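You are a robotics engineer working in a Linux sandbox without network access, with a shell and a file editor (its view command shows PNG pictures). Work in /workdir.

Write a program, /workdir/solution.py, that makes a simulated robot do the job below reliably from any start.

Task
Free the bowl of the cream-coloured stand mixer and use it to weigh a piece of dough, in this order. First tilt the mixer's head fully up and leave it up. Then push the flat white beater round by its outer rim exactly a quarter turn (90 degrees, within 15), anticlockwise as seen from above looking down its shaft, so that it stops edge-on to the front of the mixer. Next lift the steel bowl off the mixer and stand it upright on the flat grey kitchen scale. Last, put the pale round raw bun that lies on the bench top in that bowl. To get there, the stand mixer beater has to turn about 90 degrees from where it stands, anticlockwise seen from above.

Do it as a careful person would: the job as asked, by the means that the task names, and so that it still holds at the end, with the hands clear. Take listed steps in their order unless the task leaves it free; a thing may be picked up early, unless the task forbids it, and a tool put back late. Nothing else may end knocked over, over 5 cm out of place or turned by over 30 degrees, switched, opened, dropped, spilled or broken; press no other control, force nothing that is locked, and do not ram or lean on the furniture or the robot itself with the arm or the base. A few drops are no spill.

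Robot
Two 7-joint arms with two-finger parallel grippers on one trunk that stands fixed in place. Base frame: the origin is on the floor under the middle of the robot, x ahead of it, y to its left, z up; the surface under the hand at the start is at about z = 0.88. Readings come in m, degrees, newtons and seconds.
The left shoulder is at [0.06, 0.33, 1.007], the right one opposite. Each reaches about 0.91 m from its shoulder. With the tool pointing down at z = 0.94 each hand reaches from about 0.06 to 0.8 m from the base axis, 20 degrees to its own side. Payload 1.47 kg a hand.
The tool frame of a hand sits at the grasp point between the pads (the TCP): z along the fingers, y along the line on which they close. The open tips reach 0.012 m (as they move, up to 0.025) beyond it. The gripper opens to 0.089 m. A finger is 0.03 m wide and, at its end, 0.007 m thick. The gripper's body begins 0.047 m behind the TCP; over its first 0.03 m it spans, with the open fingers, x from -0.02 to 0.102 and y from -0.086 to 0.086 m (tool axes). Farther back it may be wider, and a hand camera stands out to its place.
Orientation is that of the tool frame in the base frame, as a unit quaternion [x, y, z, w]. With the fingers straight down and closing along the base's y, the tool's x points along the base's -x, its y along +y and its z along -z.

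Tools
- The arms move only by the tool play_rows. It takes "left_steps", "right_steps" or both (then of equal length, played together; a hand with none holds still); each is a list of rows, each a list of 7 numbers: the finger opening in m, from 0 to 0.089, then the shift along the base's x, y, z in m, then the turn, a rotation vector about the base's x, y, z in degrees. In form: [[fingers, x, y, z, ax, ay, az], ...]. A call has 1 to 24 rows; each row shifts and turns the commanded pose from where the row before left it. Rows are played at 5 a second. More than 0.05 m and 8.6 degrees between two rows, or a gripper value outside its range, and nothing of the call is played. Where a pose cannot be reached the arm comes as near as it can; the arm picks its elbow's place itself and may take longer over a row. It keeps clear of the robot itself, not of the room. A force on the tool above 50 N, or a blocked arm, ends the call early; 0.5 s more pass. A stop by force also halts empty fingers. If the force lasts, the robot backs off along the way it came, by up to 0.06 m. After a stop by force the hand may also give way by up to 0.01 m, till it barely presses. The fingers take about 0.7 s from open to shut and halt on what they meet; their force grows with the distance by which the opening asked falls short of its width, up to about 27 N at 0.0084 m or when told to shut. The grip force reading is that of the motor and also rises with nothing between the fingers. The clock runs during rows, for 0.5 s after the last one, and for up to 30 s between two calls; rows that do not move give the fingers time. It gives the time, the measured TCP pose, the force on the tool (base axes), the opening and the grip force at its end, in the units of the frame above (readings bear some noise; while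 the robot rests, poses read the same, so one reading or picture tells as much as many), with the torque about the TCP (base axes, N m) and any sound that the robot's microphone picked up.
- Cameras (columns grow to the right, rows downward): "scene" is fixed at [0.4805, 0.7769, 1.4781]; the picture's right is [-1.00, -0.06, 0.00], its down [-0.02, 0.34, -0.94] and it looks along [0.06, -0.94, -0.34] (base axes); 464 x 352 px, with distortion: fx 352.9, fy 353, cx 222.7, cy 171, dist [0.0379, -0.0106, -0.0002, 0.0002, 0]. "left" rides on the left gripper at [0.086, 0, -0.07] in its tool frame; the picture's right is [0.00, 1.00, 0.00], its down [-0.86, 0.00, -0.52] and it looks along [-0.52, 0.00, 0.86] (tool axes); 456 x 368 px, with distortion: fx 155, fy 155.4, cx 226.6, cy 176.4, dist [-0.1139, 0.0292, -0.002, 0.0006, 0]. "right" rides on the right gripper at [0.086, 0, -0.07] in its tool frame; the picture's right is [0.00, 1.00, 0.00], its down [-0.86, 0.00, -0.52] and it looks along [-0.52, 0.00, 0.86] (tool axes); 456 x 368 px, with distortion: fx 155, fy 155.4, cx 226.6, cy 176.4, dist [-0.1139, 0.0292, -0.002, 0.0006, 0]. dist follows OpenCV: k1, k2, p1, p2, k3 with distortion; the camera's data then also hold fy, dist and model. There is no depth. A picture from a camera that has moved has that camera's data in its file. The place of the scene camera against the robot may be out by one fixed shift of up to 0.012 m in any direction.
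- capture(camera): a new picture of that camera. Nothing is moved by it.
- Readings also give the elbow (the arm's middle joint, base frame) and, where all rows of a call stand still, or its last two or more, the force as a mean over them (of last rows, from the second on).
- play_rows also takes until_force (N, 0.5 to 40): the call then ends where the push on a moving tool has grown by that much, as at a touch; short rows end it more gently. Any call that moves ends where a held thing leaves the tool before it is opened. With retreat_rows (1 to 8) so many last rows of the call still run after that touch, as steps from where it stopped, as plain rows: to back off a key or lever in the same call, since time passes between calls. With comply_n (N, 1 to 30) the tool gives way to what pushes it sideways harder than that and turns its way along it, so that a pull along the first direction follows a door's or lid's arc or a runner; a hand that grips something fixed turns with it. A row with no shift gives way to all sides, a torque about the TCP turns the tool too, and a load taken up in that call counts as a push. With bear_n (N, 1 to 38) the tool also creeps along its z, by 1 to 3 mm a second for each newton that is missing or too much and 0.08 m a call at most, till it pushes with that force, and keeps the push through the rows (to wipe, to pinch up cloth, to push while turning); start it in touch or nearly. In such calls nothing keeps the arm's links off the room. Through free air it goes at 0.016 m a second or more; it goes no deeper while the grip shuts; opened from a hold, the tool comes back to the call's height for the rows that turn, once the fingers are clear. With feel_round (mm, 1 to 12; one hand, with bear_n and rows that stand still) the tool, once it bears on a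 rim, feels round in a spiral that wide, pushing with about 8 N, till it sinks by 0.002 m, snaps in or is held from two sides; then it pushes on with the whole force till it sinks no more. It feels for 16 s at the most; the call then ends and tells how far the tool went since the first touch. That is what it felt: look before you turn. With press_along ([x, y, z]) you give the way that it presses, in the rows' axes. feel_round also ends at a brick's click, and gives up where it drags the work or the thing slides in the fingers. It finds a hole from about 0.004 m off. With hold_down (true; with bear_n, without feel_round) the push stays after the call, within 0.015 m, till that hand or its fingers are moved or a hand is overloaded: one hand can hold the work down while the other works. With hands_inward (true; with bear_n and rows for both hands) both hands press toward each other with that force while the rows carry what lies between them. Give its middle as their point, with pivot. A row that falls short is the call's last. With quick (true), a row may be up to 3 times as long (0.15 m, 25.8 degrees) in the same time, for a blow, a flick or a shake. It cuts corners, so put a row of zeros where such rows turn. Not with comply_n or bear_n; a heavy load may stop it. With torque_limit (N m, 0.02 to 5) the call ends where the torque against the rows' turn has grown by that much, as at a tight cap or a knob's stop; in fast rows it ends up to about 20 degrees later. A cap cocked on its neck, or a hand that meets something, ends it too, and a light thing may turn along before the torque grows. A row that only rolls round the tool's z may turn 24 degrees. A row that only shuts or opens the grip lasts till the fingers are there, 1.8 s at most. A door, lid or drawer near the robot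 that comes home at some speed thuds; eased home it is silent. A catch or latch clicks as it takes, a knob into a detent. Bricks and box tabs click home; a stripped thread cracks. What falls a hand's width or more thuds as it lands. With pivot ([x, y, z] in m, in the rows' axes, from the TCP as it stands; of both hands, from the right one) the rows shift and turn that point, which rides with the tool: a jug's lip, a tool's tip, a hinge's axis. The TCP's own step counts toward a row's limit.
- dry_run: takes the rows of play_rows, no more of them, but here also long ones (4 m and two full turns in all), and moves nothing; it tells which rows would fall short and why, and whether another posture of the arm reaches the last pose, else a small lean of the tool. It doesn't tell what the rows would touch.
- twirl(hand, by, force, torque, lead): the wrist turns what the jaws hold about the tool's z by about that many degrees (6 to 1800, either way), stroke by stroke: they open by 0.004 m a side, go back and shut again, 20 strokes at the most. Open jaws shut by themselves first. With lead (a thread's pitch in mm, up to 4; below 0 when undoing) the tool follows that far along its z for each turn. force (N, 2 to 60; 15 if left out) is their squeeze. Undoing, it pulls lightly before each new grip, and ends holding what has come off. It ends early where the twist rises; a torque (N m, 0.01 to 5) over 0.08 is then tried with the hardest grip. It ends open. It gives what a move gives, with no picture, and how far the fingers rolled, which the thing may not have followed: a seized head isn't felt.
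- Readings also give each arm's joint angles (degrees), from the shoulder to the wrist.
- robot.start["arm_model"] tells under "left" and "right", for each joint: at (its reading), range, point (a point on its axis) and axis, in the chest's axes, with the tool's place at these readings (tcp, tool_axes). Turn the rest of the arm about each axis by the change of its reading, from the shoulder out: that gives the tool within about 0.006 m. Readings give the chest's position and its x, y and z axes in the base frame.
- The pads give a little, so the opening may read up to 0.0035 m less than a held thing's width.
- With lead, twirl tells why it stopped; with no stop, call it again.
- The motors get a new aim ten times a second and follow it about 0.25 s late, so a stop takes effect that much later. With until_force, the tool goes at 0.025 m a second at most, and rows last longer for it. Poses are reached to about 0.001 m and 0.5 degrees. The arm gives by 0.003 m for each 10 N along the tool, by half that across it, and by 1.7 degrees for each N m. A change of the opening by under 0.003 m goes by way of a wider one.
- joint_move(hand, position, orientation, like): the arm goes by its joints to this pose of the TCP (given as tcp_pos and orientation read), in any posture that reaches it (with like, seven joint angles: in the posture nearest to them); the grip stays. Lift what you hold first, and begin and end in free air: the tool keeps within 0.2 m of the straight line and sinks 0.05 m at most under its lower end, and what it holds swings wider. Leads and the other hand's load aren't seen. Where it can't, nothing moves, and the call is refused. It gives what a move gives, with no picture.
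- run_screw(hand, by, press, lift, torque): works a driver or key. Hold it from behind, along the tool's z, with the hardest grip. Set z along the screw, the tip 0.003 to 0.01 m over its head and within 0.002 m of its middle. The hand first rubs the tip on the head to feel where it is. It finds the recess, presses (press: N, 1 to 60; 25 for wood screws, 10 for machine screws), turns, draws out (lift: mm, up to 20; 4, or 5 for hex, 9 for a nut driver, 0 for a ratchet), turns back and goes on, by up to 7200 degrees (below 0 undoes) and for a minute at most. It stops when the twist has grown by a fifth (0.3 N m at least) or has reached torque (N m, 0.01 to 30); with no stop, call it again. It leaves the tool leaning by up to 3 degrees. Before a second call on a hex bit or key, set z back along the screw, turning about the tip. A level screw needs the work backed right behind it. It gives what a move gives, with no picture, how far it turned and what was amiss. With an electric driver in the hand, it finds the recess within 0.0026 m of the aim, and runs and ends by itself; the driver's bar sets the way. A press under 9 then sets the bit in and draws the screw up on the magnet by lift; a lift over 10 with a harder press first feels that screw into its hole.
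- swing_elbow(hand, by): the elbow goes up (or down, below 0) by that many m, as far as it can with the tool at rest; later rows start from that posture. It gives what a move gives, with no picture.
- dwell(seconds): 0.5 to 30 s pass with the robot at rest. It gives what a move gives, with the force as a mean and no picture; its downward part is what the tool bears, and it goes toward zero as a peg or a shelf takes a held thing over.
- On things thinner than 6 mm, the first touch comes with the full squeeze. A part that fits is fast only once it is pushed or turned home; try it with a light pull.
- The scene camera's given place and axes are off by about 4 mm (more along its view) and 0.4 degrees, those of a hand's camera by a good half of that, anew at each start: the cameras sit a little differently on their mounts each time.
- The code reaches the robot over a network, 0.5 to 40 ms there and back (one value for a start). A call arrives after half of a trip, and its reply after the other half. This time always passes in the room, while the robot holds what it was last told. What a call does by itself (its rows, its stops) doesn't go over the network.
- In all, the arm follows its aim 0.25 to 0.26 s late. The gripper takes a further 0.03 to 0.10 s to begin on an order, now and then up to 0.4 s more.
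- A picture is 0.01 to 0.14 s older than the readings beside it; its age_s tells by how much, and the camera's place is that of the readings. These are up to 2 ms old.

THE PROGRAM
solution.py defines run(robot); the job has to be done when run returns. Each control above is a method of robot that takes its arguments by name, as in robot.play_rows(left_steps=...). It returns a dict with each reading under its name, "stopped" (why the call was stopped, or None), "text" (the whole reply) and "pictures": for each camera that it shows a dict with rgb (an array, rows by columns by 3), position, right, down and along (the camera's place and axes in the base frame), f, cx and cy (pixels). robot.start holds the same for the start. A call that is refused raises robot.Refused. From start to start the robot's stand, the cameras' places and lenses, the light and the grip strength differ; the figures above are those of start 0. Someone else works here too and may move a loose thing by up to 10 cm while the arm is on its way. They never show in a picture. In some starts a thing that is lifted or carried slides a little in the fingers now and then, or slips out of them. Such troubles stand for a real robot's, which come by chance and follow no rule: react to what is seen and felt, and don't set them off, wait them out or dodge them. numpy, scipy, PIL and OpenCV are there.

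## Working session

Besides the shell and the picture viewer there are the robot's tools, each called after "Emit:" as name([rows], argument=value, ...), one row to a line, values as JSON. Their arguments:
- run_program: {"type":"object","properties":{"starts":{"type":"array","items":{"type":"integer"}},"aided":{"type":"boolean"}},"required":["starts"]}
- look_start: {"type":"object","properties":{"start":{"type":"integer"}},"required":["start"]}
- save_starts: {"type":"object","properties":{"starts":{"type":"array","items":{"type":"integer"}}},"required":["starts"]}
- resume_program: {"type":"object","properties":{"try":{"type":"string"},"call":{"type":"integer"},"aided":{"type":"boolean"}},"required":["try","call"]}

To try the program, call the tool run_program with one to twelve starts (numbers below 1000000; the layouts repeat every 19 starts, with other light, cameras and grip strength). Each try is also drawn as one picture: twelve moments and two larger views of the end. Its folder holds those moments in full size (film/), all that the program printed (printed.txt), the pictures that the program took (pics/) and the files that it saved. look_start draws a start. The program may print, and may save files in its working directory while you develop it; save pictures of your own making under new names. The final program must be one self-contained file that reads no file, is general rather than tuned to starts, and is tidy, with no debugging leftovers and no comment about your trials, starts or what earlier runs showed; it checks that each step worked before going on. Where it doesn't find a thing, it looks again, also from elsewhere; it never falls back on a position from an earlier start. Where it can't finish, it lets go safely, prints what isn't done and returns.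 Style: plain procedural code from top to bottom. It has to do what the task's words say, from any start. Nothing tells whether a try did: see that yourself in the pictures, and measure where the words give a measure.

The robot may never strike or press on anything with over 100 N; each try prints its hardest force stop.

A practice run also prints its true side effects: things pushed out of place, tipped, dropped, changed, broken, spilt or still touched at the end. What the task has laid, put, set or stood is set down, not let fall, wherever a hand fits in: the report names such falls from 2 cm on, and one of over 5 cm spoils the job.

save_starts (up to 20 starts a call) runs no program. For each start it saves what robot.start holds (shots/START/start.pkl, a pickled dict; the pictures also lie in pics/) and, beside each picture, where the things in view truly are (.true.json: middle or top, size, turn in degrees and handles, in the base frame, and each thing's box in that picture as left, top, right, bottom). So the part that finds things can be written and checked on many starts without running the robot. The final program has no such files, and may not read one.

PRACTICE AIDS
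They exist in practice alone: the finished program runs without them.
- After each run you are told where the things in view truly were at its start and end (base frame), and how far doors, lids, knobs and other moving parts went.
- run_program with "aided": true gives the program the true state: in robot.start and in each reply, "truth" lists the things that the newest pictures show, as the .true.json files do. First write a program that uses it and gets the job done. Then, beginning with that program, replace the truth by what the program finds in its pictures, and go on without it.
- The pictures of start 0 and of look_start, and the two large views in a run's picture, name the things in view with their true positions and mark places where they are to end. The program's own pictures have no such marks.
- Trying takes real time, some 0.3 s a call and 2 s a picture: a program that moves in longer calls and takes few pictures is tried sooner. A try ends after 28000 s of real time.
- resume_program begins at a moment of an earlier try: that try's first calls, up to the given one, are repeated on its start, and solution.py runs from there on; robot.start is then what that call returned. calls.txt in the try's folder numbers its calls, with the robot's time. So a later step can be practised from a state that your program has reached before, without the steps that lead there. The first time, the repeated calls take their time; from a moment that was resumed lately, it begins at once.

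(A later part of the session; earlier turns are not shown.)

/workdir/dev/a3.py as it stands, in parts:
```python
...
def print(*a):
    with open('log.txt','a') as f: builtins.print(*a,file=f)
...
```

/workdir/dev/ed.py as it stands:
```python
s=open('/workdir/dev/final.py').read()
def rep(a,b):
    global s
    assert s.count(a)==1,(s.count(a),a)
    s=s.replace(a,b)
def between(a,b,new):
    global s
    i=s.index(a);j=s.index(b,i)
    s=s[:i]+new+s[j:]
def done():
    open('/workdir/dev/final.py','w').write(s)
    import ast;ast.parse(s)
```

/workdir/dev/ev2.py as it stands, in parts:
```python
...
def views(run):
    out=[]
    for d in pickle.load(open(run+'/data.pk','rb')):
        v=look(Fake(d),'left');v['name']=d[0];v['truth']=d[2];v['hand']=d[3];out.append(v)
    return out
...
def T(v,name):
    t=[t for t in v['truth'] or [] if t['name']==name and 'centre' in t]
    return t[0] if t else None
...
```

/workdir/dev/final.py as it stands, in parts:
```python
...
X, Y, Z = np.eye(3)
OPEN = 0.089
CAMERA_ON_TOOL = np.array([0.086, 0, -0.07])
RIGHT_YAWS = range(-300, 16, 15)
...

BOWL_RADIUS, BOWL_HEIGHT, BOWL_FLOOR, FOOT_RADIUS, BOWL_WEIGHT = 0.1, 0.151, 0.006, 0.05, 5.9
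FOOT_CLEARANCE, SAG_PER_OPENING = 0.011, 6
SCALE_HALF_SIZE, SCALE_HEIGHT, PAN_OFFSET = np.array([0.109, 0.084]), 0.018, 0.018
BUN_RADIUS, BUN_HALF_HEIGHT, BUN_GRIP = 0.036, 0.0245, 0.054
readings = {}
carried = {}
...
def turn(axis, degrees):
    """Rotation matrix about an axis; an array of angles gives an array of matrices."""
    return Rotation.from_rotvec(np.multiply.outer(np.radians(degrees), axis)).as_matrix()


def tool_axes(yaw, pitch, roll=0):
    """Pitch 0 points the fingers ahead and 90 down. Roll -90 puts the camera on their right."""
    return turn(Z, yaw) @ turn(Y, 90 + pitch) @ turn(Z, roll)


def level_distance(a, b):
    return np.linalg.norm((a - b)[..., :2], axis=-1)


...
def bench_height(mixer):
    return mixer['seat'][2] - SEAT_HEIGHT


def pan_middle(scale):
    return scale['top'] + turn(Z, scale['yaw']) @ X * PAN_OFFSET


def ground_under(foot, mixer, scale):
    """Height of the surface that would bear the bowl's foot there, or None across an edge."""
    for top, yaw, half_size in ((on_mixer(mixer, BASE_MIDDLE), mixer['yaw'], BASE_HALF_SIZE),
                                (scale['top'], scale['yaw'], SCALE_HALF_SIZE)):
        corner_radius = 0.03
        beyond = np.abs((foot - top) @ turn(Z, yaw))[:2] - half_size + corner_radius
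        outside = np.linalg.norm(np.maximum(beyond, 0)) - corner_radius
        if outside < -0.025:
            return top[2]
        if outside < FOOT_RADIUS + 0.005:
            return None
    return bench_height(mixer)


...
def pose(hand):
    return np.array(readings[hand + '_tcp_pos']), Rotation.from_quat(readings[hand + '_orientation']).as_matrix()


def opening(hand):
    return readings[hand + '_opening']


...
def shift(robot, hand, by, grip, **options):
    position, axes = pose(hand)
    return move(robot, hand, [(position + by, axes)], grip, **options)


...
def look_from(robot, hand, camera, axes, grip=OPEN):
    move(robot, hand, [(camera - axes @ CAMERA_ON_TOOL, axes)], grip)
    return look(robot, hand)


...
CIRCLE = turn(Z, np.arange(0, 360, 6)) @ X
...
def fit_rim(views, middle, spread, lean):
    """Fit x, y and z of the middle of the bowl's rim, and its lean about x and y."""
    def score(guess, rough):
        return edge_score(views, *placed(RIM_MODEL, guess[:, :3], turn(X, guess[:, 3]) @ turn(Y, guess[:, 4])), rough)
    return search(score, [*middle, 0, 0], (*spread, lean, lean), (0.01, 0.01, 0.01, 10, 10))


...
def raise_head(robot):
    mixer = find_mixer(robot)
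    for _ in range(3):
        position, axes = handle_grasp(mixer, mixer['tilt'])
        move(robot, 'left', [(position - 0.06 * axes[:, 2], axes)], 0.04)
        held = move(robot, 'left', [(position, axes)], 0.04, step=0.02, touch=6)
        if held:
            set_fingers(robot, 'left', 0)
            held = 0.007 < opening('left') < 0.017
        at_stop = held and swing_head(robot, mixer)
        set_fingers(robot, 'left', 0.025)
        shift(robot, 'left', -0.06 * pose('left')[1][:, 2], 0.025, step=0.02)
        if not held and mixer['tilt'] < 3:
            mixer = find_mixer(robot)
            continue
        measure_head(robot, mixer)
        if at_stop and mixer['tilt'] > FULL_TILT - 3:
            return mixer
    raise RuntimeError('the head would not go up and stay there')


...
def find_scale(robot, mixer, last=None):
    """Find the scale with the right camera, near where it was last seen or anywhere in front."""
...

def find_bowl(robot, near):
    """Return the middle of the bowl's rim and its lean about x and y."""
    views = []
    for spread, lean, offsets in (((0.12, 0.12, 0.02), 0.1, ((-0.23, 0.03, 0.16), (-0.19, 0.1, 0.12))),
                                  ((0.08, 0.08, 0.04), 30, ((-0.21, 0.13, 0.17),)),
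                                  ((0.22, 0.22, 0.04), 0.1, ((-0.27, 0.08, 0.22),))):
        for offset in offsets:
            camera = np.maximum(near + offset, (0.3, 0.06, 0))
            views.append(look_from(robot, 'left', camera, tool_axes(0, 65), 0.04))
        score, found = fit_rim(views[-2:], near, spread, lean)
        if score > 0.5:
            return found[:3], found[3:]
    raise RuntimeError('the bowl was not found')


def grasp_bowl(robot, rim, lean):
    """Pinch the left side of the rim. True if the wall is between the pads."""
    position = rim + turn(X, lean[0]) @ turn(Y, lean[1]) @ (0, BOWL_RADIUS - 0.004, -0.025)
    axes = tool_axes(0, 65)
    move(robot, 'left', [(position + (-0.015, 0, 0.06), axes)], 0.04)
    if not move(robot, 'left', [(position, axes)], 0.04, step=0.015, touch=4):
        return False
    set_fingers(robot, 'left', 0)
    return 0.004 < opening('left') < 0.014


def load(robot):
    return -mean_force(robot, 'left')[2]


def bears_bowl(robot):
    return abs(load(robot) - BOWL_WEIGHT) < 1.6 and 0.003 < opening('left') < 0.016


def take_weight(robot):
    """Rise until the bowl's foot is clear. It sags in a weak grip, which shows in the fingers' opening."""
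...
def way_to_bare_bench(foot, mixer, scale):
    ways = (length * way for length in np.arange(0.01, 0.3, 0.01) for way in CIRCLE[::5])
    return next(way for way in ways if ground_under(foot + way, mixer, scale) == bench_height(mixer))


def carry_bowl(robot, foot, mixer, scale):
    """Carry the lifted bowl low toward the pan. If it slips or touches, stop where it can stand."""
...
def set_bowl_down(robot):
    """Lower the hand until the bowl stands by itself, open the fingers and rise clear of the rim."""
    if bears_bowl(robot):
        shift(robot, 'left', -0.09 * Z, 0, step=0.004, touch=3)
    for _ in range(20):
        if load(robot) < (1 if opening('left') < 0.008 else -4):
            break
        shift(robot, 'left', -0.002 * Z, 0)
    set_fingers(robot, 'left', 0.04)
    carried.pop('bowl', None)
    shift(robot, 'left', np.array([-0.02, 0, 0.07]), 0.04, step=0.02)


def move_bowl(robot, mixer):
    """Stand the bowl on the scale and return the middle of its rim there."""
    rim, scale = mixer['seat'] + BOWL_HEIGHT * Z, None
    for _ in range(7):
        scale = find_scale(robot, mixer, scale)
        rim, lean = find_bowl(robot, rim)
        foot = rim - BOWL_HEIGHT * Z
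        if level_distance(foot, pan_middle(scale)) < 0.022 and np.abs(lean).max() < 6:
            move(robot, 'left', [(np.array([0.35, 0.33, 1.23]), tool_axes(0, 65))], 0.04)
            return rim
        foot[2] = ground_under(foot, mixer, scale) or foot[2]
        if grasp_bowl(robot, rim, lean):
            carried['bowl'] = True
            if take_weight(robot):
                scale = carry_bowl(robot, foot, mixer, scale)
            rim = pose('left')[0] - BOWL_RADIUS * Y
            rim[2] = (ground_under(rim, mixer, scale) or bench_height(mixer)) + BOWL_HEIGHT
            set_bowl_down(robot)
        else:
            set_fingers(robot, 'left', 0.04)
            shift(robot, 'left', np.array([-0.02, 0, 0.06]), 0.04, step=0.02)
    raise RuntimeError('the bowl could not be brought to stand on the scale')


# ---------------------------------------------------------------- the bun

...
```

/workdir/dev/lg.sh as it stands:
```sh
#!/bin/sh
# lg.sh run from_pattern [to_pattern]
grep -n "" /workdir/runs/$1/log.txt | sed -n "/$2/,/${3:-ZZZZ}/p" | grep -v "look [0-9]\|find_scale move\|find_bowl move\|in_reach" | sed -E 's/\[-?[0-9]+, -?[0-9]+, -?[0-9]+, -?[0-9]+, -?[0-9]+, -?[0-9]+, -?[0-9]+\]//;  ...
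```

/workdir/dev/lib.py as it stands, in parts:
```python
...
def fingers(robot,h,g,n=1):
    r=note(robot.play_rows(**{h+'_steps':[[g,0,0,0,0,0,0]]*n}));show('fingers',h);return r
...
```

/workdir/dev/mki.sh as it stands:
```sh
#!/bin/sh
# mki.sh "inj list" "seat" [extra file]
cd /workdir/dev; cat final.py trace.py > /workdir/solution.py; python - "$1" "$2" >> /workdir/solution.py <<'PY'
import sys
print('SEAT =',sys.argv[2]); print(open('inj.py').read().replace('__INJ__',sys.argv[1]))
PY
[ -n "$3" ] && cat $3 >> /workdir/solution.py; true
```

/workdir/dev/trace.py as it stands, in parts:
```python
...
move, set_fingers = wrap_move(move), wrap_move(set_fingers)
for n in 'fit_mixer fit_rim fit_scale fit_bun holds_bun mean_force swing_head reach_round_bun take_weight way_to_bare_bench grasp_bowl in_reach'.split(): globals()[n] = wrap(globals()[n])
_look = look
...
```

View /workdir/m.png

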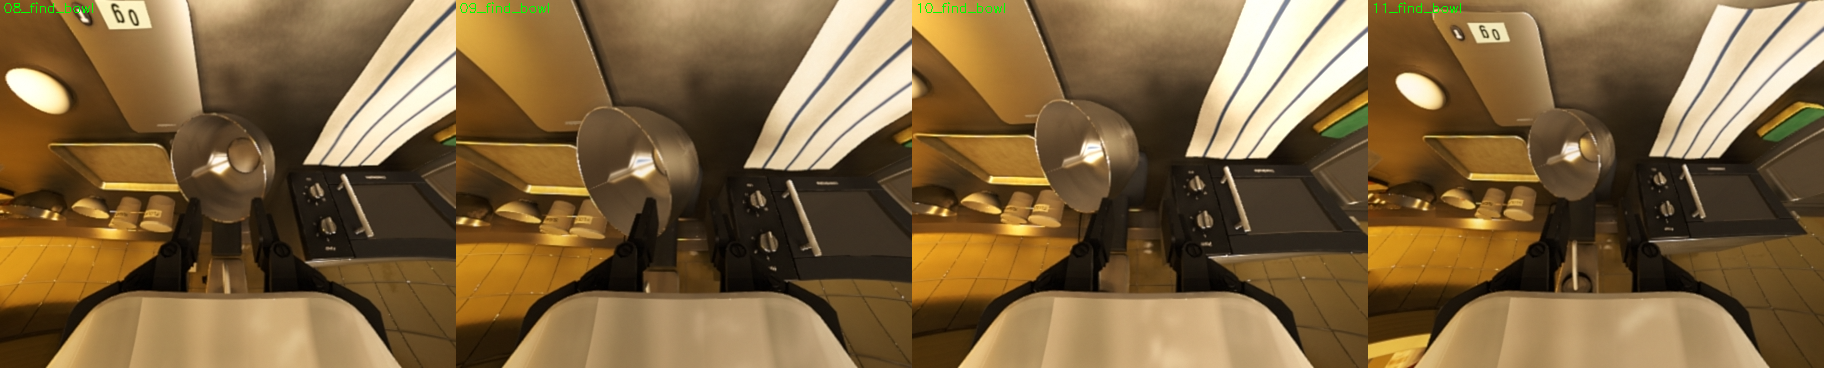

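```bash
cd /workdir/dev; cat > e_r.py <<'EOF'
from ev2 import *
sets=[]
for r in sorted(glob.glob('/workdir/runs/02[01]_*'))+sorted(glob.glob('/workdir/runs/019_*')):
    if '020_start11' in r: continue
    vs=views(r)
    for i,v in enumerate(vs[:-1]):
        if 'find_bowl' in v['name'] and 'find_bowl' in vs[i+1]['name']:
            t=T(v,'mixer bowl');a=np.radians(t['yaw']);c=np.array(t['centre'])-.018*np.array([np.cos(a),np.sin(a),0]);c[2]=t['foot_top_z'][1]
            sets.append(([v,vs[i+1]],c))
print(len(sets))
for R in (.096,.097,.098,.099,.1,.101):
    final.RIM_MODEL=R*CIRCLE,np.cross(Z,CIRCLE)
    o=[]
    for vs,c in sets:
        s,p=fit_rim(vs,c,(.01,.01,.01),.1);o.append([s,*(p[:3]-c)*1000,*p[3:]])
    o=np.array(o);print(R,'min',o[:,0].min().round(2),'mean',o.mean(0).round(2),'sd',o.std(0).round(2))
EOF
python e_r.py
```

```text
28
0.096 min 0.55 mean [ 0.64 -5.3   0.79  2.69  0.01 -1.12] sd [0.03 2.17 1.23 1.65 0.55 0.83]
0.097 min 0.55 mean [ 0.65 -3.49 -0.01  1.75  0.26 -0.92] sd [0.03 2.49 1.18 1.19 0.64 0.71]
0.098 min 0.56 mean [ 0.65 -1.6  -0.57  0.7   0.2  -0.69] sd [0.03 2.4  1.43 1.5  0.7  0.9 ]
0.099 min 0.56 mean [ 0.65  0.57 -1.   -0.67  0.03 -0.49] sd [0.03 2.49 1.29 1.3  0.57 0.7 ]
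0.1 min 0.56 mean [ 0.65  2.17 -1.74 -1.73  0.11 -0.3 ] sd [0.03 2.66 1.59 1.2  0.66 0.82]
0.101 min 0.56 mean [ 0.64  3.01 -2.19 -2.61  0.32 -0.15] sd [0.03 2.36 1.58 1.3  0.78 1.03]
```

```bash
cd /workdir/dev; python - <<'EOF'
from ed import *
rep("BOWL_WEIGHT = 0.1, 0.151,","BOWL_WEIGHT = 0.099, 0.151,")
rep("FOOT_CLEARANCE, SAG_PER_OPENING = 0.011, 6\n","RIM_GRASP, FOOT_CLEARANCE, SAG_PER_OPENING = np.array([0, 0.096, -0.025]), 0.011, 6\n")
between('def find_bowl(','def load(','''def find_bowl(robot, near):
    """Return the middle of the bowl's rim and its lean about x and y."""
    views = []
    for spread, lean, offsets in (((0.12, 0.12, 0.02), 0.1, ((-0.23, 0.03, 0.16), (-0.19, 0.1, 0.12))),
                                  ((0.1, 0.1, 0.02), 50, ((-0.24, -0.03, 0.2),)),
                                  ((0.22, 0.22, 0.04), 0.1, ((-0.27, 0.08, 0.22),))):
        for offset in offsets:
            camera = np.maximum(near + offset, (0.3, 0.06, 0))
            views.append(look_from(robot, 'left', camera, tool_axes(0, 65), 0.06))
        score, found = fit_rim(views[-3:], near, spread, lean)
        if score > 0.5:
            return found[:3], found[3:]
    raise RuntimeError('the bowl was not found')


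def lean_axes(lean):
    return turn(X, lean[0]) @ turn(Y, lean[1])


def grasp_bowl(robot, rim, lean):
    """Pinch the left side of the rim. True if the wall is between the pads."""
    position = rim + lean_axes(lean) @ RIM_GRASP
    axes = lean_axes(lean) @ tool_axes(0, np.clip(65 - lean[1], 65, 90))
    move(robot, 'left', [(position - 0.065 * axes[:, 2], axes)], 0.04)
    if not move(robot, 'left', [(position, axes)], 0.04, step=0.015, touch=4):
        return False
    set_fingers(robot, 'left', 0)
    return 0.004 < opening('left') < 0.014


''')
rep("turn(X, guess[:, 3]) @ turn(Y, guess[:, 4])), rough)","lean_axes(guess[:, 3:].T)), rough)")
rep('''def lean_axes(lean):
    return turn(X, lean[0]) @ turn(Y, lean[1])


''','')
rep('''def level_distance(a, b):''','''def lean_axes(lean):
    return turn(X, lean[0]) @ turn(Y, lean[1])


def level_distance(a, b):''')
rep('''    ways = (length * way for length in np.arange(0.01, 0.3, 0.01) for way in CIRCLE[::5])
    return next(way for way in ways if ground_under(foot + way, mixer, scale) == bench_height(mixer))
''','''    ways = (length * way for length in np.arange(0, 0.4, 0.01) for way in CIRCLE[::5])
    return next(way for way in ways if ground_under(foot + way, mixer, scale) == bench_height(mixer))


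def right_bowl(robot, foot, lean, mixer, scale):
    """Turn a bowl that leans or lies on its side upright, just over bare bench."""
    foot = foot + way_to_bare_bench(foot, mixer, scale)
    foot[2] = bench_height(mixer) + 2 * FOOT_CLEARANCE
    shift(robot, 'left', FOOT_CLEARANCE * Z, 0, step=0.004)
    upright = lean_axes(lean).T @ pose('left')[1]
    move(robot, 'left', [(foot + BOWL_HEIGHT * Z + RIM_GRASP, upright)], 0, step=0.008, touch=15)


def catch_bowl(robot):
    """Renew the grip on a bowl that has slipped or touched. If it has dropped, follow it down first."""
    if readings['left_gripper_force'] < 5 or opening('left') < 0.003:
        shift(robot, 'left', -0.025 * Z, 0.03, step=0.005, touch=4)
    set_fingers(robot, 'left', 0)
    return opening('left') > 0.003
''')
rep('''            set_fingers(robot, 'left', 0)
            if ground_under(foot, mixer, scale) is None and opening('left') > 0.003:
                take_weight(robot)
''','''            if ground_under(foot, mixer, scale) is None and catch_bowl(robot):
                take_weight(robot)
''')
rep('''    if bears_bowl(robot):
        shift(robot, 'left', -0.09 * Z, 0, step=0.004, touch=3)
''','''    if load(robot) > BOWL_WEIGHT - 1.2:
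        shift(robot, 'left', -0.09 * Z, 0, step=0.004, touch=3)
''')
rep('''    carried.pop('bowl', None)
    shift(robot, 'left', np.array([-0.02, 0, 0.07]), 0.04, step=0.02)
''','''    del carried['bowl']
''')
rep('''"""Lower the hand until the bowl stands by itself, open the fingers and rise clear of the rim."""''','''"""Lower the hand until the bowl stands by itself, and open the fingers."""''')
between('def move_bowl(','# ---------------------------------------------------------------- the bun','''def move_bowl(robot, mixer):
    """Stand the bowl on the scale and return the middle of its rim there."""
    rim, scale = mixer['seat'] + BOWL_HEIGHT * Z, None
    for _ in range(10):
        scale = find_scale(robot, mixer, scale)
        rim, lean = find_bowl(robot, rim)
        foot, upright = rim - lean_axes(lean) @ Z * BOWL_HEIGHT, np.abs(lean).max() < 6
        if upright and level_distance(foot, pan_middle(scale)) < 0.022:
            move(robot, 'left', [(np.array([0.35, 0.33, 1.23]), tool_axes(0, 65))], 0.04)
            return rim
        if grasp_bowl(robot, rim, lean):
            carried['bowl'] = True
            if not upright:
                right_bowl(robot, foot, lean, mixer, scale)
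            elif take_weight(robot):
                foot[2] = ground_under(foot, mixer, scale) or foot[2]
                scale = carry_bowl(robot, foot, mixer, scale)
            rim = pose('left')[0] - RIM_GRASP
            rim[2] = (ground_under(rim, mixer, scale) or bench_height(mixer)) + BOWL_HEIGHT
            set_bowl_down(robot)
        shift(robot, 'left', -0.075 * pose('left')[1][:, 2], 0.04, step=0.015)
    raise RuntimeError('the bowl could not be brought to stand on the scale')


''')
done()
EOF
sed -i "s/take_weight way_to_bare_bench/take_weight catch_bowl way_to_bare_bench/" trace.py;  ./mki.sh "[('left','p[0]<0.635',0.024,4),('right','p[2]>1.0',0.07,3)]" "[0.7495,0.1438,0.9205]"
```

```text
(no output)
```

Emit:
resume_program(try="runs/021_start9", call=64, aided=true)

```text
start 9: the program ran to its end; ended at 286 s after 122 calls; force stops 0; side effects: none; picture: runs/023_start9/film.png
truly, at the start (base frame, m): stand mixer head middle [0.831, 0.14, 1.166], turned to -0.0 degrees (shut 0.0, open 50.0); stand mixer beater middle [0.75, 0.14, 1.011], turned to 0.0 degrees (shut 0.0, open 180.0); mixer bowl middle [0.75, 0.122, 0.996], turned -90.0 degrees; kitchen scale pan top [0.458, 0.01, 0.898], turned -90.0 degrees; raw bun middle [0.45, -0.2, 0.904]; microwave power dial middle [0.695, 0.392, 1.074], turned to 180.0 degrees (shut 0.0, open 180.0); tea towel middle [0.511, 0.51, 0.881], its own corners [[0.327, 0.649, 0.881], [0.325, 0.386, 0.881], [0.687, 0.377, 0.881], [0.69, 0.64, 0.881]], 100% lying open; kitchen scale tare button middle [0.354, -0.045, 0.899], slid to -0.0 (shut 0.0, open 0.002); kitchen cleaner bottle trigger middle [0.366, 0.758, 1.105], turned to -0.0 degrees (shut 0.0, open 20.0)
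truly, at the end (base frame, m): stand mixer head middle [0.916, 0.14, 1.242], turned to 49.8 degrees (shut 0.0, open 50.0); stand mixer beater middle [0.746, 0.14, 1.204], turned to 84.1 degrees (shut 0.0, open 180.0); mixer bowl middle [0.464, -0.005, 0.973], turned -58.0 degrees; raw bun middle [0.456, 0.01, 0.928]; microwave power dial middle [0.695, 0.392, 1.074], turned to 180.0 degrees (shut 0.0, open 180.0); kitchen scale tare button middle [0.354, -0.045, 0.899], slid to -0.0 (shut 0.0, open 0.002); tea towel middle [0.511, 0.51, 0.881], its own corners [[0.327, 0.649, 0.881], [0.325, 0.386, 0.881], [0.687, 0.377, 0.881], [0.69, 0.64, 0.881]], 100% lying open; microwave timer dial middle [0.695, 0.392, 0.977], turned to 0.0 degrees (shut 0.0, open 300.0); kitchen scale middle [0.44, 0.01, 0.889], turned -90.0 degrees
truly, parts that move: stand mixer head turns from 0 (shut) to 50 (open) degrees: -0 at the start, -0 to 50 on the way, 49.8 at the end; stand mixer beater turns from 0 (shut) to 180 (open) degrees: 0 at the start, 0 to 84.1 on the way, 84.1 at the end; microwave power dial turns from 0 (shut) to 180 (open) degrees: 180 at the start, 180 to 180 on the way, 180 at the end; kitchen scale tare button slides from 0 (shut) to 2 (open) mm: -0 at the start, -0 to -0 on the way, -0 at the end; kitchen cleaner bottle trigger turns from 0 (shut) to 20 (open) degrees: -0 at the start, -0 to -0 on the way, -0 at the end; microwave timer dial turns from 0 (shut) to 300 (open) degrees: 0 at the start, 0 to 0 on the way, 0 at the end; top steel cabinet drawer slides from 0 (shut) to 475 (open) mm: 0 at the start, 0 to 0 on the way, 0 at the end; stand mixer speed dial turns from 0 (shut) to 120 (open) degrees: 0 at the start, 0 to 0 on the way, 0 at the end
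Done: the head is up, the beater is edge-on, and the bun lies in the bowl on the scale.
```

```bash
cd /workdir; dev/lg.sh 023_start9 'INJECT' | sed 's/\[0.45, -0.2, 0.904\]//; s/49.[89] 84.1//' | grep -v "fit_scale\|take_weight move\|mean_force" | cut -c1-170
```

```text
20: INJECT 0 [0.6338 0.2363 1.0617]
21: carry_bowl move l t 121.0 [0.635 0.234 1.063] F [-2.4, -1.4, -0.1] op 0.0248 1.8 STOP the held thing left the tool (injected) |  [[0.609, 0.135, 0.979], 20, -91.0] [0
22: catch_bowl move l t 122.0 [0.634 0.234 1.062] F [-2.5, -0.7, -1.8] op 0.0305 2.1 STOP row 2 (left hand): |  [[0.599, 0.145, 0.973], 23, -100.0] 
23: catch_bowl set_fingers l t 124.1 [0.634 0.236 1.063] F [-0.4, 0.7, 0.1] op 0.0044 26.6 |  [[0.651, 0.124, 0.99], 2, -59.0] 
24:* carry_bowl catch_bowl 0.0s True
29:* carry_bowl take_weight 0.0s True
30:* carry_bowl way_to_bare_bench 0.0s [-0.05 0.03 0. ]
31: carry_bowl move l t 131.8 [0.583 0.265 1.078] F [0.7, -0.4, -6.8] op 0.0048 26.7 |  [[0.598, 0.155, 1.002], 3, -59.0] 
33: set_bowl_down move l t 135.9 [0.582 0.267 1.038] F [-0.7, 0.8, -4.8] op 0.0048 26.8 STOP row 12 (left hand): the force on the tool changed by as muc |  [[0.598, 0.156
35: set_bowl_down move l t 138.0 [0.582 0.266 1.038] F [-3.0, 0.9, -3.5] op 0.0048 26.4 |  [[0.598, 0.156, 0.963], 3, -59.0] 
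37: set_bowl_down move l t 140.1 [0.581 0.265 1.035] F [-4.2, 0.9, -1.8] op 0.0044 26.7 |  [[0.596, 0.153, 0.962], 3, -59.0] 
39: set_bowl_down move l t 142.2 [0.581 0.265 1.035] F [-4.1, 0.6, -0.5] op 0.0044 26.8 |  [[0.596, 0.153, 0.962], 3, -59.0] 
41: set_bowl_down set_fingers l t 145.5 [0.581 0.265 1.035] F [0.1, 0.2, -0.1] op 0.0402 0.0 |  [[0.587, 0.154, 0.956], 2, -63.0] 
42: move_bowl move l t 147.4 [0.551 0.266 1.1 ] F [1.2, -0.4, 0.2] op 0.0402 0.1 |  [[0.587, 0.154, 0.956], 2, -63.0] 
50:* find_bowl fit_rim 0.8s (0.64, array([ 0.5817, 0.1676, 1.0306, 0.3125, -3.125 ]))
51: grasp_bowl move l t 153.6 [0.553 0.261 1.066] F [0.4, 0.2, -0.6] op 0.0398 0.1 |  [[0.587, 0.154, 0.956], 2, -63.0] 
52: grasp_bowl move l t 157.0 [0.583 0.263 1.007] F [-0.4, 0.2, 1.9] op 0.0398 0.0 |  [[0.587, 0.154, 0.956], 2, -63.0] 
53: grasp_bowl set_fingers l t 158.7 [0.58 0.261 1.007] F [-8.8, -0.7, 2.7] op 0.0044 26.6 |  [[0.589, 0.149, 0.957], 1, -60.0] 
54:* move_bowl grasp_bowl 0.0s True
60:* move_bowl take_weight 0.0s True
61: carry_bowl move l t 165.9 [0.584 0.264 1.045] F [1.1, -0.4, -5.7] op 0.005 27.0 |  [[0.595, 0.154, 0.992], 2, -59.0] 
63: carry_bowl move l t 171.4 [0.527 0.196 1.045] F [-0.7, -1.3, -7.2] op 0.005 26.8 |  [[0.537, 0.085, 0.992], 2, -59.0] 
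68: carry_bowl move l t 178.1 [0.47 0.124 1.046] F [0.1, 0.3, -6.1] op 0.005 26.6 |  [[0.481, 0.015, 0.993], 2, -59.0] 
73: carry_bowl move l t 182.3 [0.452 0.104 1.045] F [-0.4, -0.5, -5.9] op 0.005 26.5 |  [[0.463, -0.006, 0.993], 2, -60.0] 
79: set_bowl_down move l t 187.9 [0.453 0.105 1.023] F [0.1, -0.3, -3.8] op 0.0045 26.5 STOP row 8 (left hand): |  [[0.464, -0.006, 0.974], 1, -59.0] 
81: set_bowl_down move l t 190.0 [0.453 0.105 1.022] F [0.9, 0.9, -1.5] op 0.0045 26.7 |  [[0.465, -0.007, 0.973], 1, -59.0] 
83: set_bowl_down move l t 192.1 [0.453 0.105 1.022] F [0.6, 2.9, 1.2] op 0.0045 26.5 |  [[0.465, -0.007, 0.973], 0, -59.0] 
85: set_bowl_down set_fingers l t 195.8 [0.452 0.105 1.022] F [-0.7, -0.4, -0.7] op 0.04 0.0 |  [[0.464, -0.007, 0.973], 0, -59.0] 
86: move_bowl move l t 197.5 [0.421 0.105 1.087] F [0.1, -0.4, 1.0] op 0.04 0.1 |  [[0.464, -0.007, 0.973], 0, -59.0] 
94:* find_bowl fit_rim 0.8s (0.67, array([0.4578, 0.0081, 1.0483, 0. , 0.3125]))
95: move_bowl move l t 205.9 [0.349 0.331 1.231] F [-0.3, -0.2, -0.4] op 0.0403 0.0 |  [[0.464, -0.007, 0.973], 0, -59.0] 
96: find_bun move r t 207.1 [ 0.437 -0.241 1.161] F [0.0, -0.2, -0.2] op 0.089 0.0 |  [[0.464, -0.007, 0.973], 0, -59.0] 
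98:* find_bun fit_bun 0.1s (0.96, array([ 0.4492, -0.2012, 0.905 ]))
100: pick_bun move r t 215.2 [ 0.45 -0.201 1.109] F [0.4, -0.2, -0.2] op 0.089 0.0 |  [[0.464, -0.007, 0.973], 0, -59.0] 
101: reach_round_bun move r t 221.0 [ 0.45 -0.202 0.984] F [-0.5, 0.2, 0.3] op 0.089 0.0 |  [[0.464, -0.007, 0.973], 0, -59.0] 
103:* reach_round_bun fit_bun 0.0s (0.74, array([ 0.4497, -0.2012, 0.905 ]))
104: reach_round_bun move r t 223.2 [ 0.449 -0.201 0.95 ] F [0.5, -0.3, -0.4] op 0.089 0.0 |  [[0.464, -0.007, 0.973], 0, -59.0] 
106:* reach_round_bun fit_bun 0.0s (0.75, array([ 0.4515, -0.2002, 0.905 ]))
107: reach_round_bun move r t 225.7 [ 0.45 -0.201 0.908] F [-0.6, -0.4, -0.8] op 0.089 0.1 |  [[0.464, -0.007, 0.973], 0, -59.0] 
108:* pick_bun reach_round_bun 0.1s there
109: pick_bun set_fingers r t 227.4 [ 0.45 -0.201 0.908] F [-0.1, -0.4, 1.3] op 0.055 2.5 |  [[0.464, -0.007, 0.973], 0, -59.0] [0.45, -0.2, 0.903]
110: pick_bun move r t 228.7 [ 0.451 -0.199 0.938] F [0.3, -0.2, -0.7] op 0.0544 1.9 |  [[0.464, -0.007, 0.973], 0, -59.0] [0.451, -0.198, 0.932]
112:* pick_bun holds_bun 0.0s True
113: INJECT 1 [ 0.4504 -0.2002 1.0111]
114: pick_bun move r t 231.3 [ 0.449 -0.202 1.011] F [0.8, 0.7, 0.1] op 0.0698 0.1 STOP the held thing left the tool (injected) |  [[0.464, -0.007, 0.973], 0, -59.0] [0.4
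115: pick_bun move r t 232.8 [ 0.45 -0.201 1.108] F [-0.4, 0.1, -0.6] op 0.0884 0.0 |  [[0.464, -0.007, 0.973], 0, -59.0] [0.442, -0.202, 0.904]
116: find_bun move r t 240.5 [ 0.434 -0.24 1.159] F [0.2, 1.3, 0.8] op 0.0884 0.0 |  [[0.464, -0.007, 0.973], 0, -59.0] [0.442, -0.202, 0.904]
118:* find_bun fit_bun 0.1s (0.94, array([ 0.4413, -0.2037, 0.905 ]))
120: pick_bun move r t 249.7 [ 0.442 -0.202 1.111] F [0.1, -0.7, -0.4] op 0.0884 0.1 |  [[0.464, -0.007, 0.973], 0, -59.0] [0.442, -0.202, 0.904]
121: reach_round_bun move r t 255.5 [ 0.441 -0.202 0.984] F [1.2, -0.3, -0.4] op 0.0884 0.1 |  [[0.464, -0.007, 0.973], 0, -59.0] [0.442, -0.202, 0.904]
123:* reach_round_bun fit_bun 0.0s (0.91, array([ 0.4423, -0.203 , 0.905 ]))
124: reach_round_bun move r t 257.7 [ 0.441 -0.204 0.951] F [-0.2, 0.1, -0.1] op 0.0884 0.1 |  [[0.464, -0.007, 0.973], 0, -59.0] [0.442, -0.202, 0.904]
126:* reach_round_bun fit_bun 0.0s (0.93, array([ 0.4423, -0.204 , 0.905 ]))
127: reach_round_bun move r t 260.2 [ 0.443 -0.204 0.908] F [0.1, 0.5, -0.4] op 0.0884 0.1 |  [[0.464, -0.007, 0.973], 0, -59.0] [0.442, -0.202, 0.904]
128:* pick_bun reach_round_bun 0.1s there
129: pick_bun set_fingers r t 261.9 [ 0.443 -0.204 0.909] F [-0.2, 0.7, 0.0] op 0.0545 2.9 |  [[0.464, -0.007, 0.973], 0, -59.0] [0.443, -0.203, 0.904]
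130: pick_bun move r t 263.3 [ 0.443 -0.205 0.938] F [-0.3, 0.5, -0.1] op 0.054 1.4 |  [[0.464, -0.007, 0.973], 0, -59.0] [0.443, -0.204, 0.932]
132:* pick_bun holds_bun 0.0s True
133: pick_bun move r t 265.5 [ 0.441 -0.203 1.108] F [-0.1, 1.1, -0.4] op 0.054 1.6 |  [[0.464, -0.007, 0.973], 0, -59.0] [0.442, -0.203, 1.101]
135:* pick_bun holds_bun 0.0s True
136: look_into_bowl move r t 267.9 [ 0.439 -0.023 1.159] F [0.4, -0.2, -0.6] op 0.054 1.1 |  [[0.464, -0.007, 0.973], 0, -59.0] [0.439, -0.022, 1.152]
138:* look_into_bowl fit_rim 0.1s (0.5, array([0.4569, 0.0096, 1.0483, 0. , 0. ]))
139:* look_into_bowl fit_bun 0.0s (0.27, array([0.4851, 0.0784, 0.9278]))
141:* move_bun holds_bun 0.0s True
143: lay_bun move r t 269.6 [0.458 0.011 1.107] F [0.7, 0.0, -0.7] op 0.054 1.5 |  [[0.464, -0.007, 0.973], 0, -59.0] [0.458, 0.012, 1.101]
144: lay_bun move r t 277.5 [0.458 0.013 0.932] F [-0.7, -0.2, 1.3] op 0.0543 2.2 |  [[0.464, -0.007, 0.973], 0, -59.0] [0.457, 0.011, 0.928]
145: lay_bun set_fingers r t 279.0 [0.458 0.012 0.931] F [-0.5, -1.0, -1.7] op 0.0763 0.0 |  [[0.465, -0.006, 0.973], 0, -59.0] [0.457, 0.008, 0.928]
146: lay_bun move r t 282.4 [0.459 0.012 1.11 ] F [0.8, -0.3, 0.4] op 0.077 0.0 |  [[0.464, -0.005, 0.973], 0, -58.0] [0.456, 0.01, 0.928]
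147: look_into_bowl move r t 283.9 [ 0.436 -0.021 1.158] F [-1.1, 0.0, -0.4] op 0.0889 0.0 |  [[0.464, -0.005, 0.973], 0, -58.0] [0.456, 0.01, 0.928]
149:* look_into_bowl fit_rim 0.1s (0.63, array([0.4556, 0.0121, 1.0483, 0. , 0. ]))
150:* look_into_bowl fit_bun 0.0s (0.67, array([0.4581, 0.0101, 0.9278]))
151: move_bun move r t 286.4 [ 0.379 -0.279 1.218] F [0.5, 0.5, 0.2] op 0.0889 0.1 |  [[0.464, -0.005, 0.973], 0, -58.0] [0.456, 0.01, 0.928]
```

```bash
cd /workdir/dev; python - <<'EOF'
from ed import *
import ed
rep("return 0.004 < opening('left') < 0.014","return EMPTY < opening('left') < 0.014")
rep("and 0.003 < opening('left') < 0.016","and EMPTY < opening('left') < 0.016")
rep("or opening('left') < 0.003:\n        shift","or opening('left') < EMPTY:\n        shift")
rep("    return opening('left') > 0.003","    return opening('left') > EMPTY")
rep("OPEN = 0.089\n","OPEN, EMPTY = 0.089, 0.002\n")
rep("if outside < FOOT_RADIUS + 0.005:","if outside < FOOT_RADIUS + 0.012:")
done()
EOF
grep -n "0\.003" final.py; grep "127.4\|125.8" ../runs/022_start9/calls.txt; cat > x_tip.py <<'EOF'
_fb = find_bowl
def find_bowl(robot, near):
    global find_bowl
    find_bowl = _fb
    return _fb(robot, np.array([0.624, 0.139, 1.031]))
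EOF
./mki.sh "[('right','p[1]>-0.02',0.07,3)]" "[0.7495,0.1438,0.9205]" x_tip.py
```

```text
506:        if pose('left')[0][2] - height - sag > FOOT_CLEARANCE or not shift(robot, 'left', 0.005 * Z, 0, step=0.003):
665:    return 'there' if move(robot, 'right', [(bun + 0.003 * Z, axes)], OPEN, step=0.015, touch=4) else 'blocked'
693:        floor = bun_place_in(rim) + 0.003 * (turn(Z, yaw) @ X + Z)
85 125.8 s play_rows
86 127.4 s play_rows
```

Emit:
resume_program(try="runs/022_start9", call=86, aided=true)

```text
start 9: the program ran to its end; ended at 339 s after 125 calls; force stops 0; side effects: none; picture: runs/024_start9/film.png
truly, at the start (base frame, m): stand mixer head middle [0.831, 0.14, 1.166], turned to -0.0 degrees (shut 0.0, open 50.0); stand mixer beater middle [0.75, 0.14, 1.011], turned to 0.0 degrees (shut 0.0, open 180.0); mixer bowl middle [0.75, 0.122, 0.996], turned -90.0 degrees; kitchen scale pan top [0.458, 0.01, 0.898], turned -90.0 degrees; raw bun middle [0.45, -0.2, 0.904]; microwave power dial middle [0.695, 0.392, 1.074], turned to 180.0 degrees (shut 0.0, open 180.0); tea towel middle [0.511, 0.51, 0.881], its own corners [[0.327, 0.649, 0.881], [0.325, 0.386, 0.881], [0.687, 0.377, 0.881], [0.69, 0.64, 0.881]], 100% lying open; kitchen scale tare button middle [0.354, -0.045, 0.899], slid to -0.0 (shut 0.0, open 0.002); kitchen cleaner bottle trigger middle [0.366, 0.758, 1.105], turned to -0.0 degrees (shut 0.0, open 20.0)
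truly, at the end (base frame, m): stand mixer head middle [0.916, 0.14, 1.242], turned to 49.9 degrees (shut 0.0, open 50.0); stand mixer beater middle [0.746, 0.14, 1.204], turned to 84.1 degrees (shut 0.0, open 180.0); mixer bowl middle [0.46, -0.01, 0.973], turned -80.0 degrees; raw bun middle [0.45, -0.005, 0.928]; kitchen scale tare button middle [0.354, -0.045, 0.899], slid to -0.0 (shut 0.0, open 0.002); kitchen scale middle [0.44, 0.01, 0.889], turned -90.0 degrees; small baking tray middle [0.695, -0.18, 0.893], turned -92.0 degrees; microwave power dial middle [0.695, 0.392, 1.074], turned to 180.0 degrees (shut 0.0, open 180.0)
truly, parts that move: stand mixer head turns from 0 (shut) to 50 (open) degrees: -0 at the start, -0 to 50 on the way, 49.9 at the end; stand mixer beater turns from 0 (shut) to 180 (open) degrees: 0 at the start, 0 to 84.1 on the way, 84.1 at the end; microwave power dial turns from 0 (shut) to 180 (open) degrees: 180 at the start, 180 to 180 on the way, 180 at the end; kitchen scale tare button slides from 0 (shut) to 2 (open) mm: -0 at the start, -0 to -0 on the way, -0 at the end; kitchen cleaner bottle trigger turns from 0 (shut) to 20 (open) degrees: -0 at the start, -0 to -0 on the way, -0 at the end; microwave timer dial turns from 0 (shut) to 300 (open) degrees: 0 at the start, 0 to 0 on the way, 0 at the end; top steel cabinet drawer slides from 0 (shut) to 475 (open) mm: 0 at the start, 0 to 0 on the way, 0 at the end; stand mixer speed dial turns from 0 (shut) to 120 (open) degrees: 0 at the start, 0 to 0 on the way, 0 at the end
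Stopped: the bun could not be laid in the bowl. Not done: put the bun in the bowl.
```

```bash
cd /workdir; dev/lg.sh 024_start9 'fit_rim' | sed 's/\[0.45, -0.2, 0.904\]//; s/49.[89] 84.1//' | grep -v "fit_scale\|take_weight move\|mean_force\|reach_round_bun move" | cut -c1-170
```

```text
8:* find_bowl fit_rim 0.8s (0.26, array([0.6437, 0.1518, 1.0338, 4.375 , 2.5 ]))
11:* find_bowl fit_rim 19.4s (0.72, array([ 0.5524, 0.1131, 1.0179, 35.625 , -27.5 ]))
12: grasp_bowl move l t 154.8 [0.533 0.171 1.101] F [0.6, -0.1, 0.3] op 0.04 0.1 |  [[0.581, 0.135, 0.951], 44, -91.0] 
13: grasp_bowl move l t 158.1 [0.564 0.203 1.055] F [-1.2, 0.0, 0.7] op 0.04 0.0 |  [[0.581, 0.135, 0.951], 44, -91.0] 
14: grasp_bowl set_fingers l t 159.8 [0.562 0.202 1.054] F [-3.3, 0.0, -0.4] op 0.0055 27.1 |  [[0.586, 0.135, 0.951], 44, -87.0] 
15:* move_bowl grasp_bowl 0.0s True
16:* right_bowl way_to_bare_bench 0.0s [-0.05 0. 0. ]
17: right_bowl move l t 161.5 [0.564 0.204 1.066] F [-0.7, -0.5, -6.0] op 0.0055 27.5 |  [[0.589, 0.137, 0.963], 44, -86.0] 
18: right_bowl move l t 165.9 [0.573 0.286 1.03 ] F [0.3, 0.7, -6.3] op 0.0059 27.7 |  [[0.574, 0.173, 0.977], 2, -86.0] 
20: set_bowl_down move l t 169.2 [0.573 0.288 1.008] F [-0.7, 0.5, -4.8] op 0.0055 27.3 STOP row 8 (left hand): |  [[0.575, 0.174, 0.956], 2, -86.0] 
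22: set_bowl_down move l t 171.2 [0.573 0.288 1.007] F [0.1, 0.0, -3.2] op 0.0055 27.4 |  [[0.575, 0.173, 0.956], 1, -86.0] 
24: set_bowl_down move l t 173.3 [0.573 0.287 1.006] F [-0.4, 0.9, 0.1] op 0.0055 27.2 |  [[0.575, 0.172, 0.955], 1, -86.0] 
26: set_bowl_down set_fingers l t 176.7 [0.573 0.287 1.005] F [-0.6, -0.2, 0.5] op 0.0402 0.1 |  [[0.574, 0.173, 0.955], 0, -87.0] 
27: move_bowl move l t 178.5 [0.572 0.287 1.079] F [-0.5, -0.6, 0.1] op 0.0402 0.1 |  [[0.553, 0.191, 0.955], 0, -87.0] 
35:* find_bowl fit_rim 0.9s (0.68, array([ 0.5329, 0.2296, 1.0293, 0. , -2.8125]))
36: grasp_bowl move l t 184.9 [0.507 0.326 1.064] F [-0.6, 0.1, -0.4] op 0.0397 0.2 |  [[0.529, 0.213, 0.955], 0, -87.0] 
37: grasp_bowl move l t 188.2 [0.534 0.326 1.003] F [0.7, -0.1, 0.0] op 0.0397 0.0 |  [[0.529, 0.213, 0.955], 0, -87.0] 
38: grasp_bowl set_fingers l t 189.9 [0.534 0.326 1.003] F [1.1, 0.5, -0.4] op 0.0045 26.5 |  [[0.541, 0.213, 0.955], 0, -81.0] 
39:* move_bowl grasp_bowl 0.0s True
44:* move_bowl take_weight 0.0s True
45: carry_bowl move l t 196.1 [0.533 0.326 1.037] F [1.0, 0.2, -6.5] op 0.005 26.9 |  [[0.536, 0.214, 0.984], 2, -83.0] 
47: carry_bowl move l t 201.5 [0.501 0.241 1.037] F [-0.6, -0.4, -7.2] op 0.0044 26.0 |  [[0.507, 0.128, 0.985], 2, -81.0] 
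52: carry_bowl move l t 208.2 [0.472 0.158 1.038] F [0.6, -0.2, -6.0] op 0.0044 26.6 |  [[0.477, 0.044, 0.986], 2, -81.0] 
57: carry_bowl move l t 213.7 [0.452 0.104 1.037] F [-0.4, -1.3, -5.4] op 0.0044 26.3 |  [[0.458, -0.009, 0.985], 2, -81.0] 
66: set_bowl_down move l t 220.2 [0.453 0.104 1.025] F [-0.6, 1.2, -6.3] op 0.0044 26.3 STOP row 5 (left hand): |  [[0.459, -0.009, 0.974], 2, -80.0] 
68: set_bowl_down move l t 222.3 [0.453 0.103 1.025] F [-0.3, 1.0, -2.8] op 0.0044 26.1 |  [[0.459, -0.011, 0.974], 1, -80.0] 
70: set_bowl_down move l t 224.3 [0.453 0.104 1.024] F [0.3, 3.0, 1.0] op 0.0044 26.4 |  [[0.459, -0.01, 0.974], 1, -80.0] 
72: set_bowl_down set_fingers l t 228.1 [0.452 0.104 1.023] F [0.5, 0.9, 0.0] op 0.0403 0.2 |  [[0.46, -0.01, 0.973], 0, -80.0] 
73: move_bowl move l t 230.0 [0.421 0.104 1.091] F [-0.4, 0.7, 1.1] op 0.0403 0.1 |  [[0.46, -0.01, 0.973], 0, -80.0] 
84:* find_bowl fit_rim 0.6s (0.7, array([0.4621, 0.0061, 1.0476, 0.625 , 0.9375]))
85: move_bowl move l t 238.2 [0.35 0.331 1.229] F [0.5, 0.6, 0.5] op 0.0403 0.0 |  [[0.46, -0.01, 0.973], 0, -80.0] 
86: find_bun move r t 239.7 [ 0.435 -0.239 1.16 ] F [-0.1, 0.1, 0.4] op 0.089 0.2 |  [[0.46, -0.01, 0.973], 0, -80.0] 
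88:* find_bun fit_bun 0.1s (0.96, array([ 0.4487, -0.2015, 0.905 ]))
90: pick_bun move r t 248.9 [ 0.45 -0.202 1.107] F [0.3, 0.1, -0.3] op 0.089 0.1 |  [[0.46, -0.01, 0.973], 0, -80.0] 
93:* reach_round_bun fit_bun 0.0s (0.96, array([ 0.4497, -0.201 , 0.905 ]))
96:* reach_round_bun fit_bun 0.0s (0.96, array([ 0.4502, -0.2015, 0.905 ]))
98:* pick_bun reach_round_bun 0.1s there
99: pick_bun set_fingers r t 260.8 [ 0.449 -0.201 0.91 ] F [-0.3, -0.8, 0.7] op 0.0548 2.7 |  [[0.46, -0.01, 0.973], 0, -80.0] 
100: pick_bun move r t 262.1 [ 0.45 -0.199 0.94 ] F [0.8, -0.9, -0.4] op 0.0546 1.7 |  [[0.46, -0.01, 0.973], 0, -80.0] [0.451, -0.198, 0.933]
102:* pick_bun holds_bun 0.0s True
103: pick_bun move r t 264.3 [ 0.449 -0.202 1.108] F [-0.2, 0.1, -0.9] op 0.0546 2.0 |  [[0.46, -0.01, 0.973], 0, -80.0] [0.45, -0.2, 1.101]
105:* pick_bun holds_bun 0.0s True
106: look_into_bowl move r t 266.7 [ 0.442 -0.023 1.155] F [0.2, -1.2, -0.5] op 0.0546 1.2 |  [[0.46, -0.01, 0.973], 0, -80.0] [0.443, -0.022, 1.147]
108:* look_into_bowl fit_rim 0.0s (0.53, array([0.4583, 0.0086, 1.0476, 0. , 0. ]))
109:* look_into_bowl fit_bun 0.0s (0.25, array([0.5081, 0.0526, 0.9271]))
111:* move_bun holds_bun 0.0s True
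113: INJECT 0 [ 0.4466 -0.0144 1.1435]
114: lay_bun move r t 269.0 [ 0.447 -0.015 1.144] F [-0.6, -0.2, -0.8] op 0.0704 0.1 STOP the held thing left the tool (injected) |  [[0.46, -0.01, 0.973], 0, -80.0] [0.4
116:* lay_bun holds_bun 0.0s True
117: lay_bun move r t 270.6 [0.46 0.009 1.109] F [0.9, 0.2, 0.3] op 0.0534 0.1 |  [[0.46, -0.01, 0.973], 0, -80.0] [0.45, -0.006, 0.93]
118: look_into_bowl move r t 272.1 [ 0.438 -0.022 1.157] F [0.0, -0.3, 0.3] op 0.0534 0.2 |  [[0.46, -0.01, 0.973], 0, -80.0] [0.45, -0.006, 0.93]
120:* look_into_bowl fit_rim 0.0s (0.56, array([0.4583, 0.0089, 1.0476, 0. , 0. ]))
121:* look_into_bowl fit_bun 0.0s (0.69, array([ 0.4521, -0.0044, 0.9271]))
123:* move_bun holds_bun 0.0s True
125: lay_bun move r t 273.9 [0.462 0.012 1.107] F [-0.2, -0.9, -0.5] op 0.0534 0.0 |  [[0.46, -0.01, 0.973], 0, -80.0] [0.45, -0.006, 0.93]
126: lay_bun move r t 281.1 [0.46 0.012 0.954] F [-0.1, -0.7, 1.6] op 0.0534 0.6 STOP row 17 (right hand): the force on the tool changed by as mu |  [[0.46, -0.01, 0.973]
128:* lay_bun holds_bun 0.0s True
129: lay_bun move r t 284.2 [0.459 0.009 1.107] F [-0.2, -0.4, -0.6] op 0.0534 0.1 |  [[0.46, -0.01, 0.973], 0, -80.0] [0.45, -0.005, 0.929]
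130: look_into_bowl move r t 285.8 [ 0.438 -0.021 1.158] F [-0.6, -0.4, -0.8] op 0.0534 0.1 |  [[0.46, -0.01, 0.973], 0, -80.0] [0.45, -0.005, 0.929]
132:* look_into_bowl fit_rim 0.0s (0.57, array([0.458 , 0.0082, 1.0476, 0. , 0. ]))
133:* look_into_bowl fit_bun 0.0s (0.74, array([ 0.4505, -0.0025, 0.9271]))
135:* move_bun holds_bun 0.0s True
137: lay_bun move r t 287.5 [0.46 0.012 1.108] F [0.7, -0.5, 0.4] op 0.0534 0.1 |  [[0.46, -0.01, 0.973], 0, -80.0] [0.45, -0.005, 0.929]
138: lay_bun move r t 294.6 [0.46 0.011 0.954] F [0.5, -0.1, 1.9] op 0.0534 0.3 STOP row 17 (right hand): the force on the tool changed by as mu |  [[0.46, -0.01, 0.973],
140:* lay_bun holds_bun 0.0s True
141: lay_bun move r t 297.9 [0.459 0.01 1.108] F [0.2, -0.7, 0.0] op 0.0534 0.2 |  [[0.46, -0.01, 0.973], 0, -80.0] [0.45, -0.005, 0.928]
142: look_into_bowl move r t 299.4 [ 0.438 -0.021 1.157] F [0.4, 0.7, -0.3] op 0.0534 0.1 |  [[0.46, -0.01, 0.973], 0, -80.0] [0.45, -0.005, 0.928]
144:* look_into_bowl fit_rim 0.0s (0.56, array([0.4555, 0.0054, 1.0476, 0. , 0. ]))
145:* look_into_bowl fit_bun 0.0s (0.78, array([ 0.4508, -0.0021, 0.9271]))
147:* move_bun holds_bun 0.0s True
149: lay_bun move r t 301.1 [0.456 0.006 1.107] F [-0.7, 0.6, -0.6] op 0.0534 0.1 |  [[0.46, -0.01, 0.973], 0, -80.0] [0.45, -0.005, 0.928]
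150: lay_bun move r t 308.2 [0.459 0.009 0.954] F [-0.3, 0.1, 1.8] op 0.0534 0.9 STOP row 17 (right hand): the force on the tool changed by as mu |  [[0.46, -0.01, 0.973]
152:* lay_bun holds_bun 0.0s True
153: lay_bun move r t 311.4 [0.456 0.007 1.108] F [-0.9, 0.3, -0.3] op 0.0534 0.0 |  [[0.46, -0.01, 0.973], 0, -80.0] [0.45, -0.005, 0.928]
154: let_go move r t 312.4 [0.456 0.007 1.108] F [0.8, 0.0, 0.3] op 0.0534 0.0 |  [[0.46, -0.01, 0.973], 0, -80.0] [0.45, -0.005, 0.928]
155: let_go move r t 330.0 [ 0.45 -0.2 0.908] F [-0.3, 0.3, 0.7] op 0.0534 0.0 |  [[0.46, -0.01, 0.973], 0, -80.0] [0.45, -0.005, 0.928]
156: let_go set_fingers l t 331.6 [0.35 0.331 1.229] F [-0.3, 0.1, 0.1] op 0.062 0.1 |  [[0.46, -0.01, 0.973], 0, -80.0] [0.45, -0.005, 0.928]
158: let_go move l t 334.8 [0.326 0.33 1.284] F [0.0, -0.1, 0.0] op 0.062 0.0 |  [[0.46, -0.01, 0.973], 0, -80.0] [0.45, -0.005, 0.928]
159: let_go set_fingers r t 336.3 [ 0.45 -0.2 0.909] F [-0.2, 0.6, -1.0] op 0.0757 0.1 |  [[0.46, -0.01, 0.973], 0, -80.0] [0.45, -0.005, 0.928]
161: let_go move r t 339.5 [ 0.449 -0.201 0.969] F [-0.3, 0.5, 0.5] op 0.0757 0.0 |  [[0.46, -0.01, 0.973], 0, -80.0] [0.45, -0.005, 0.928]
```

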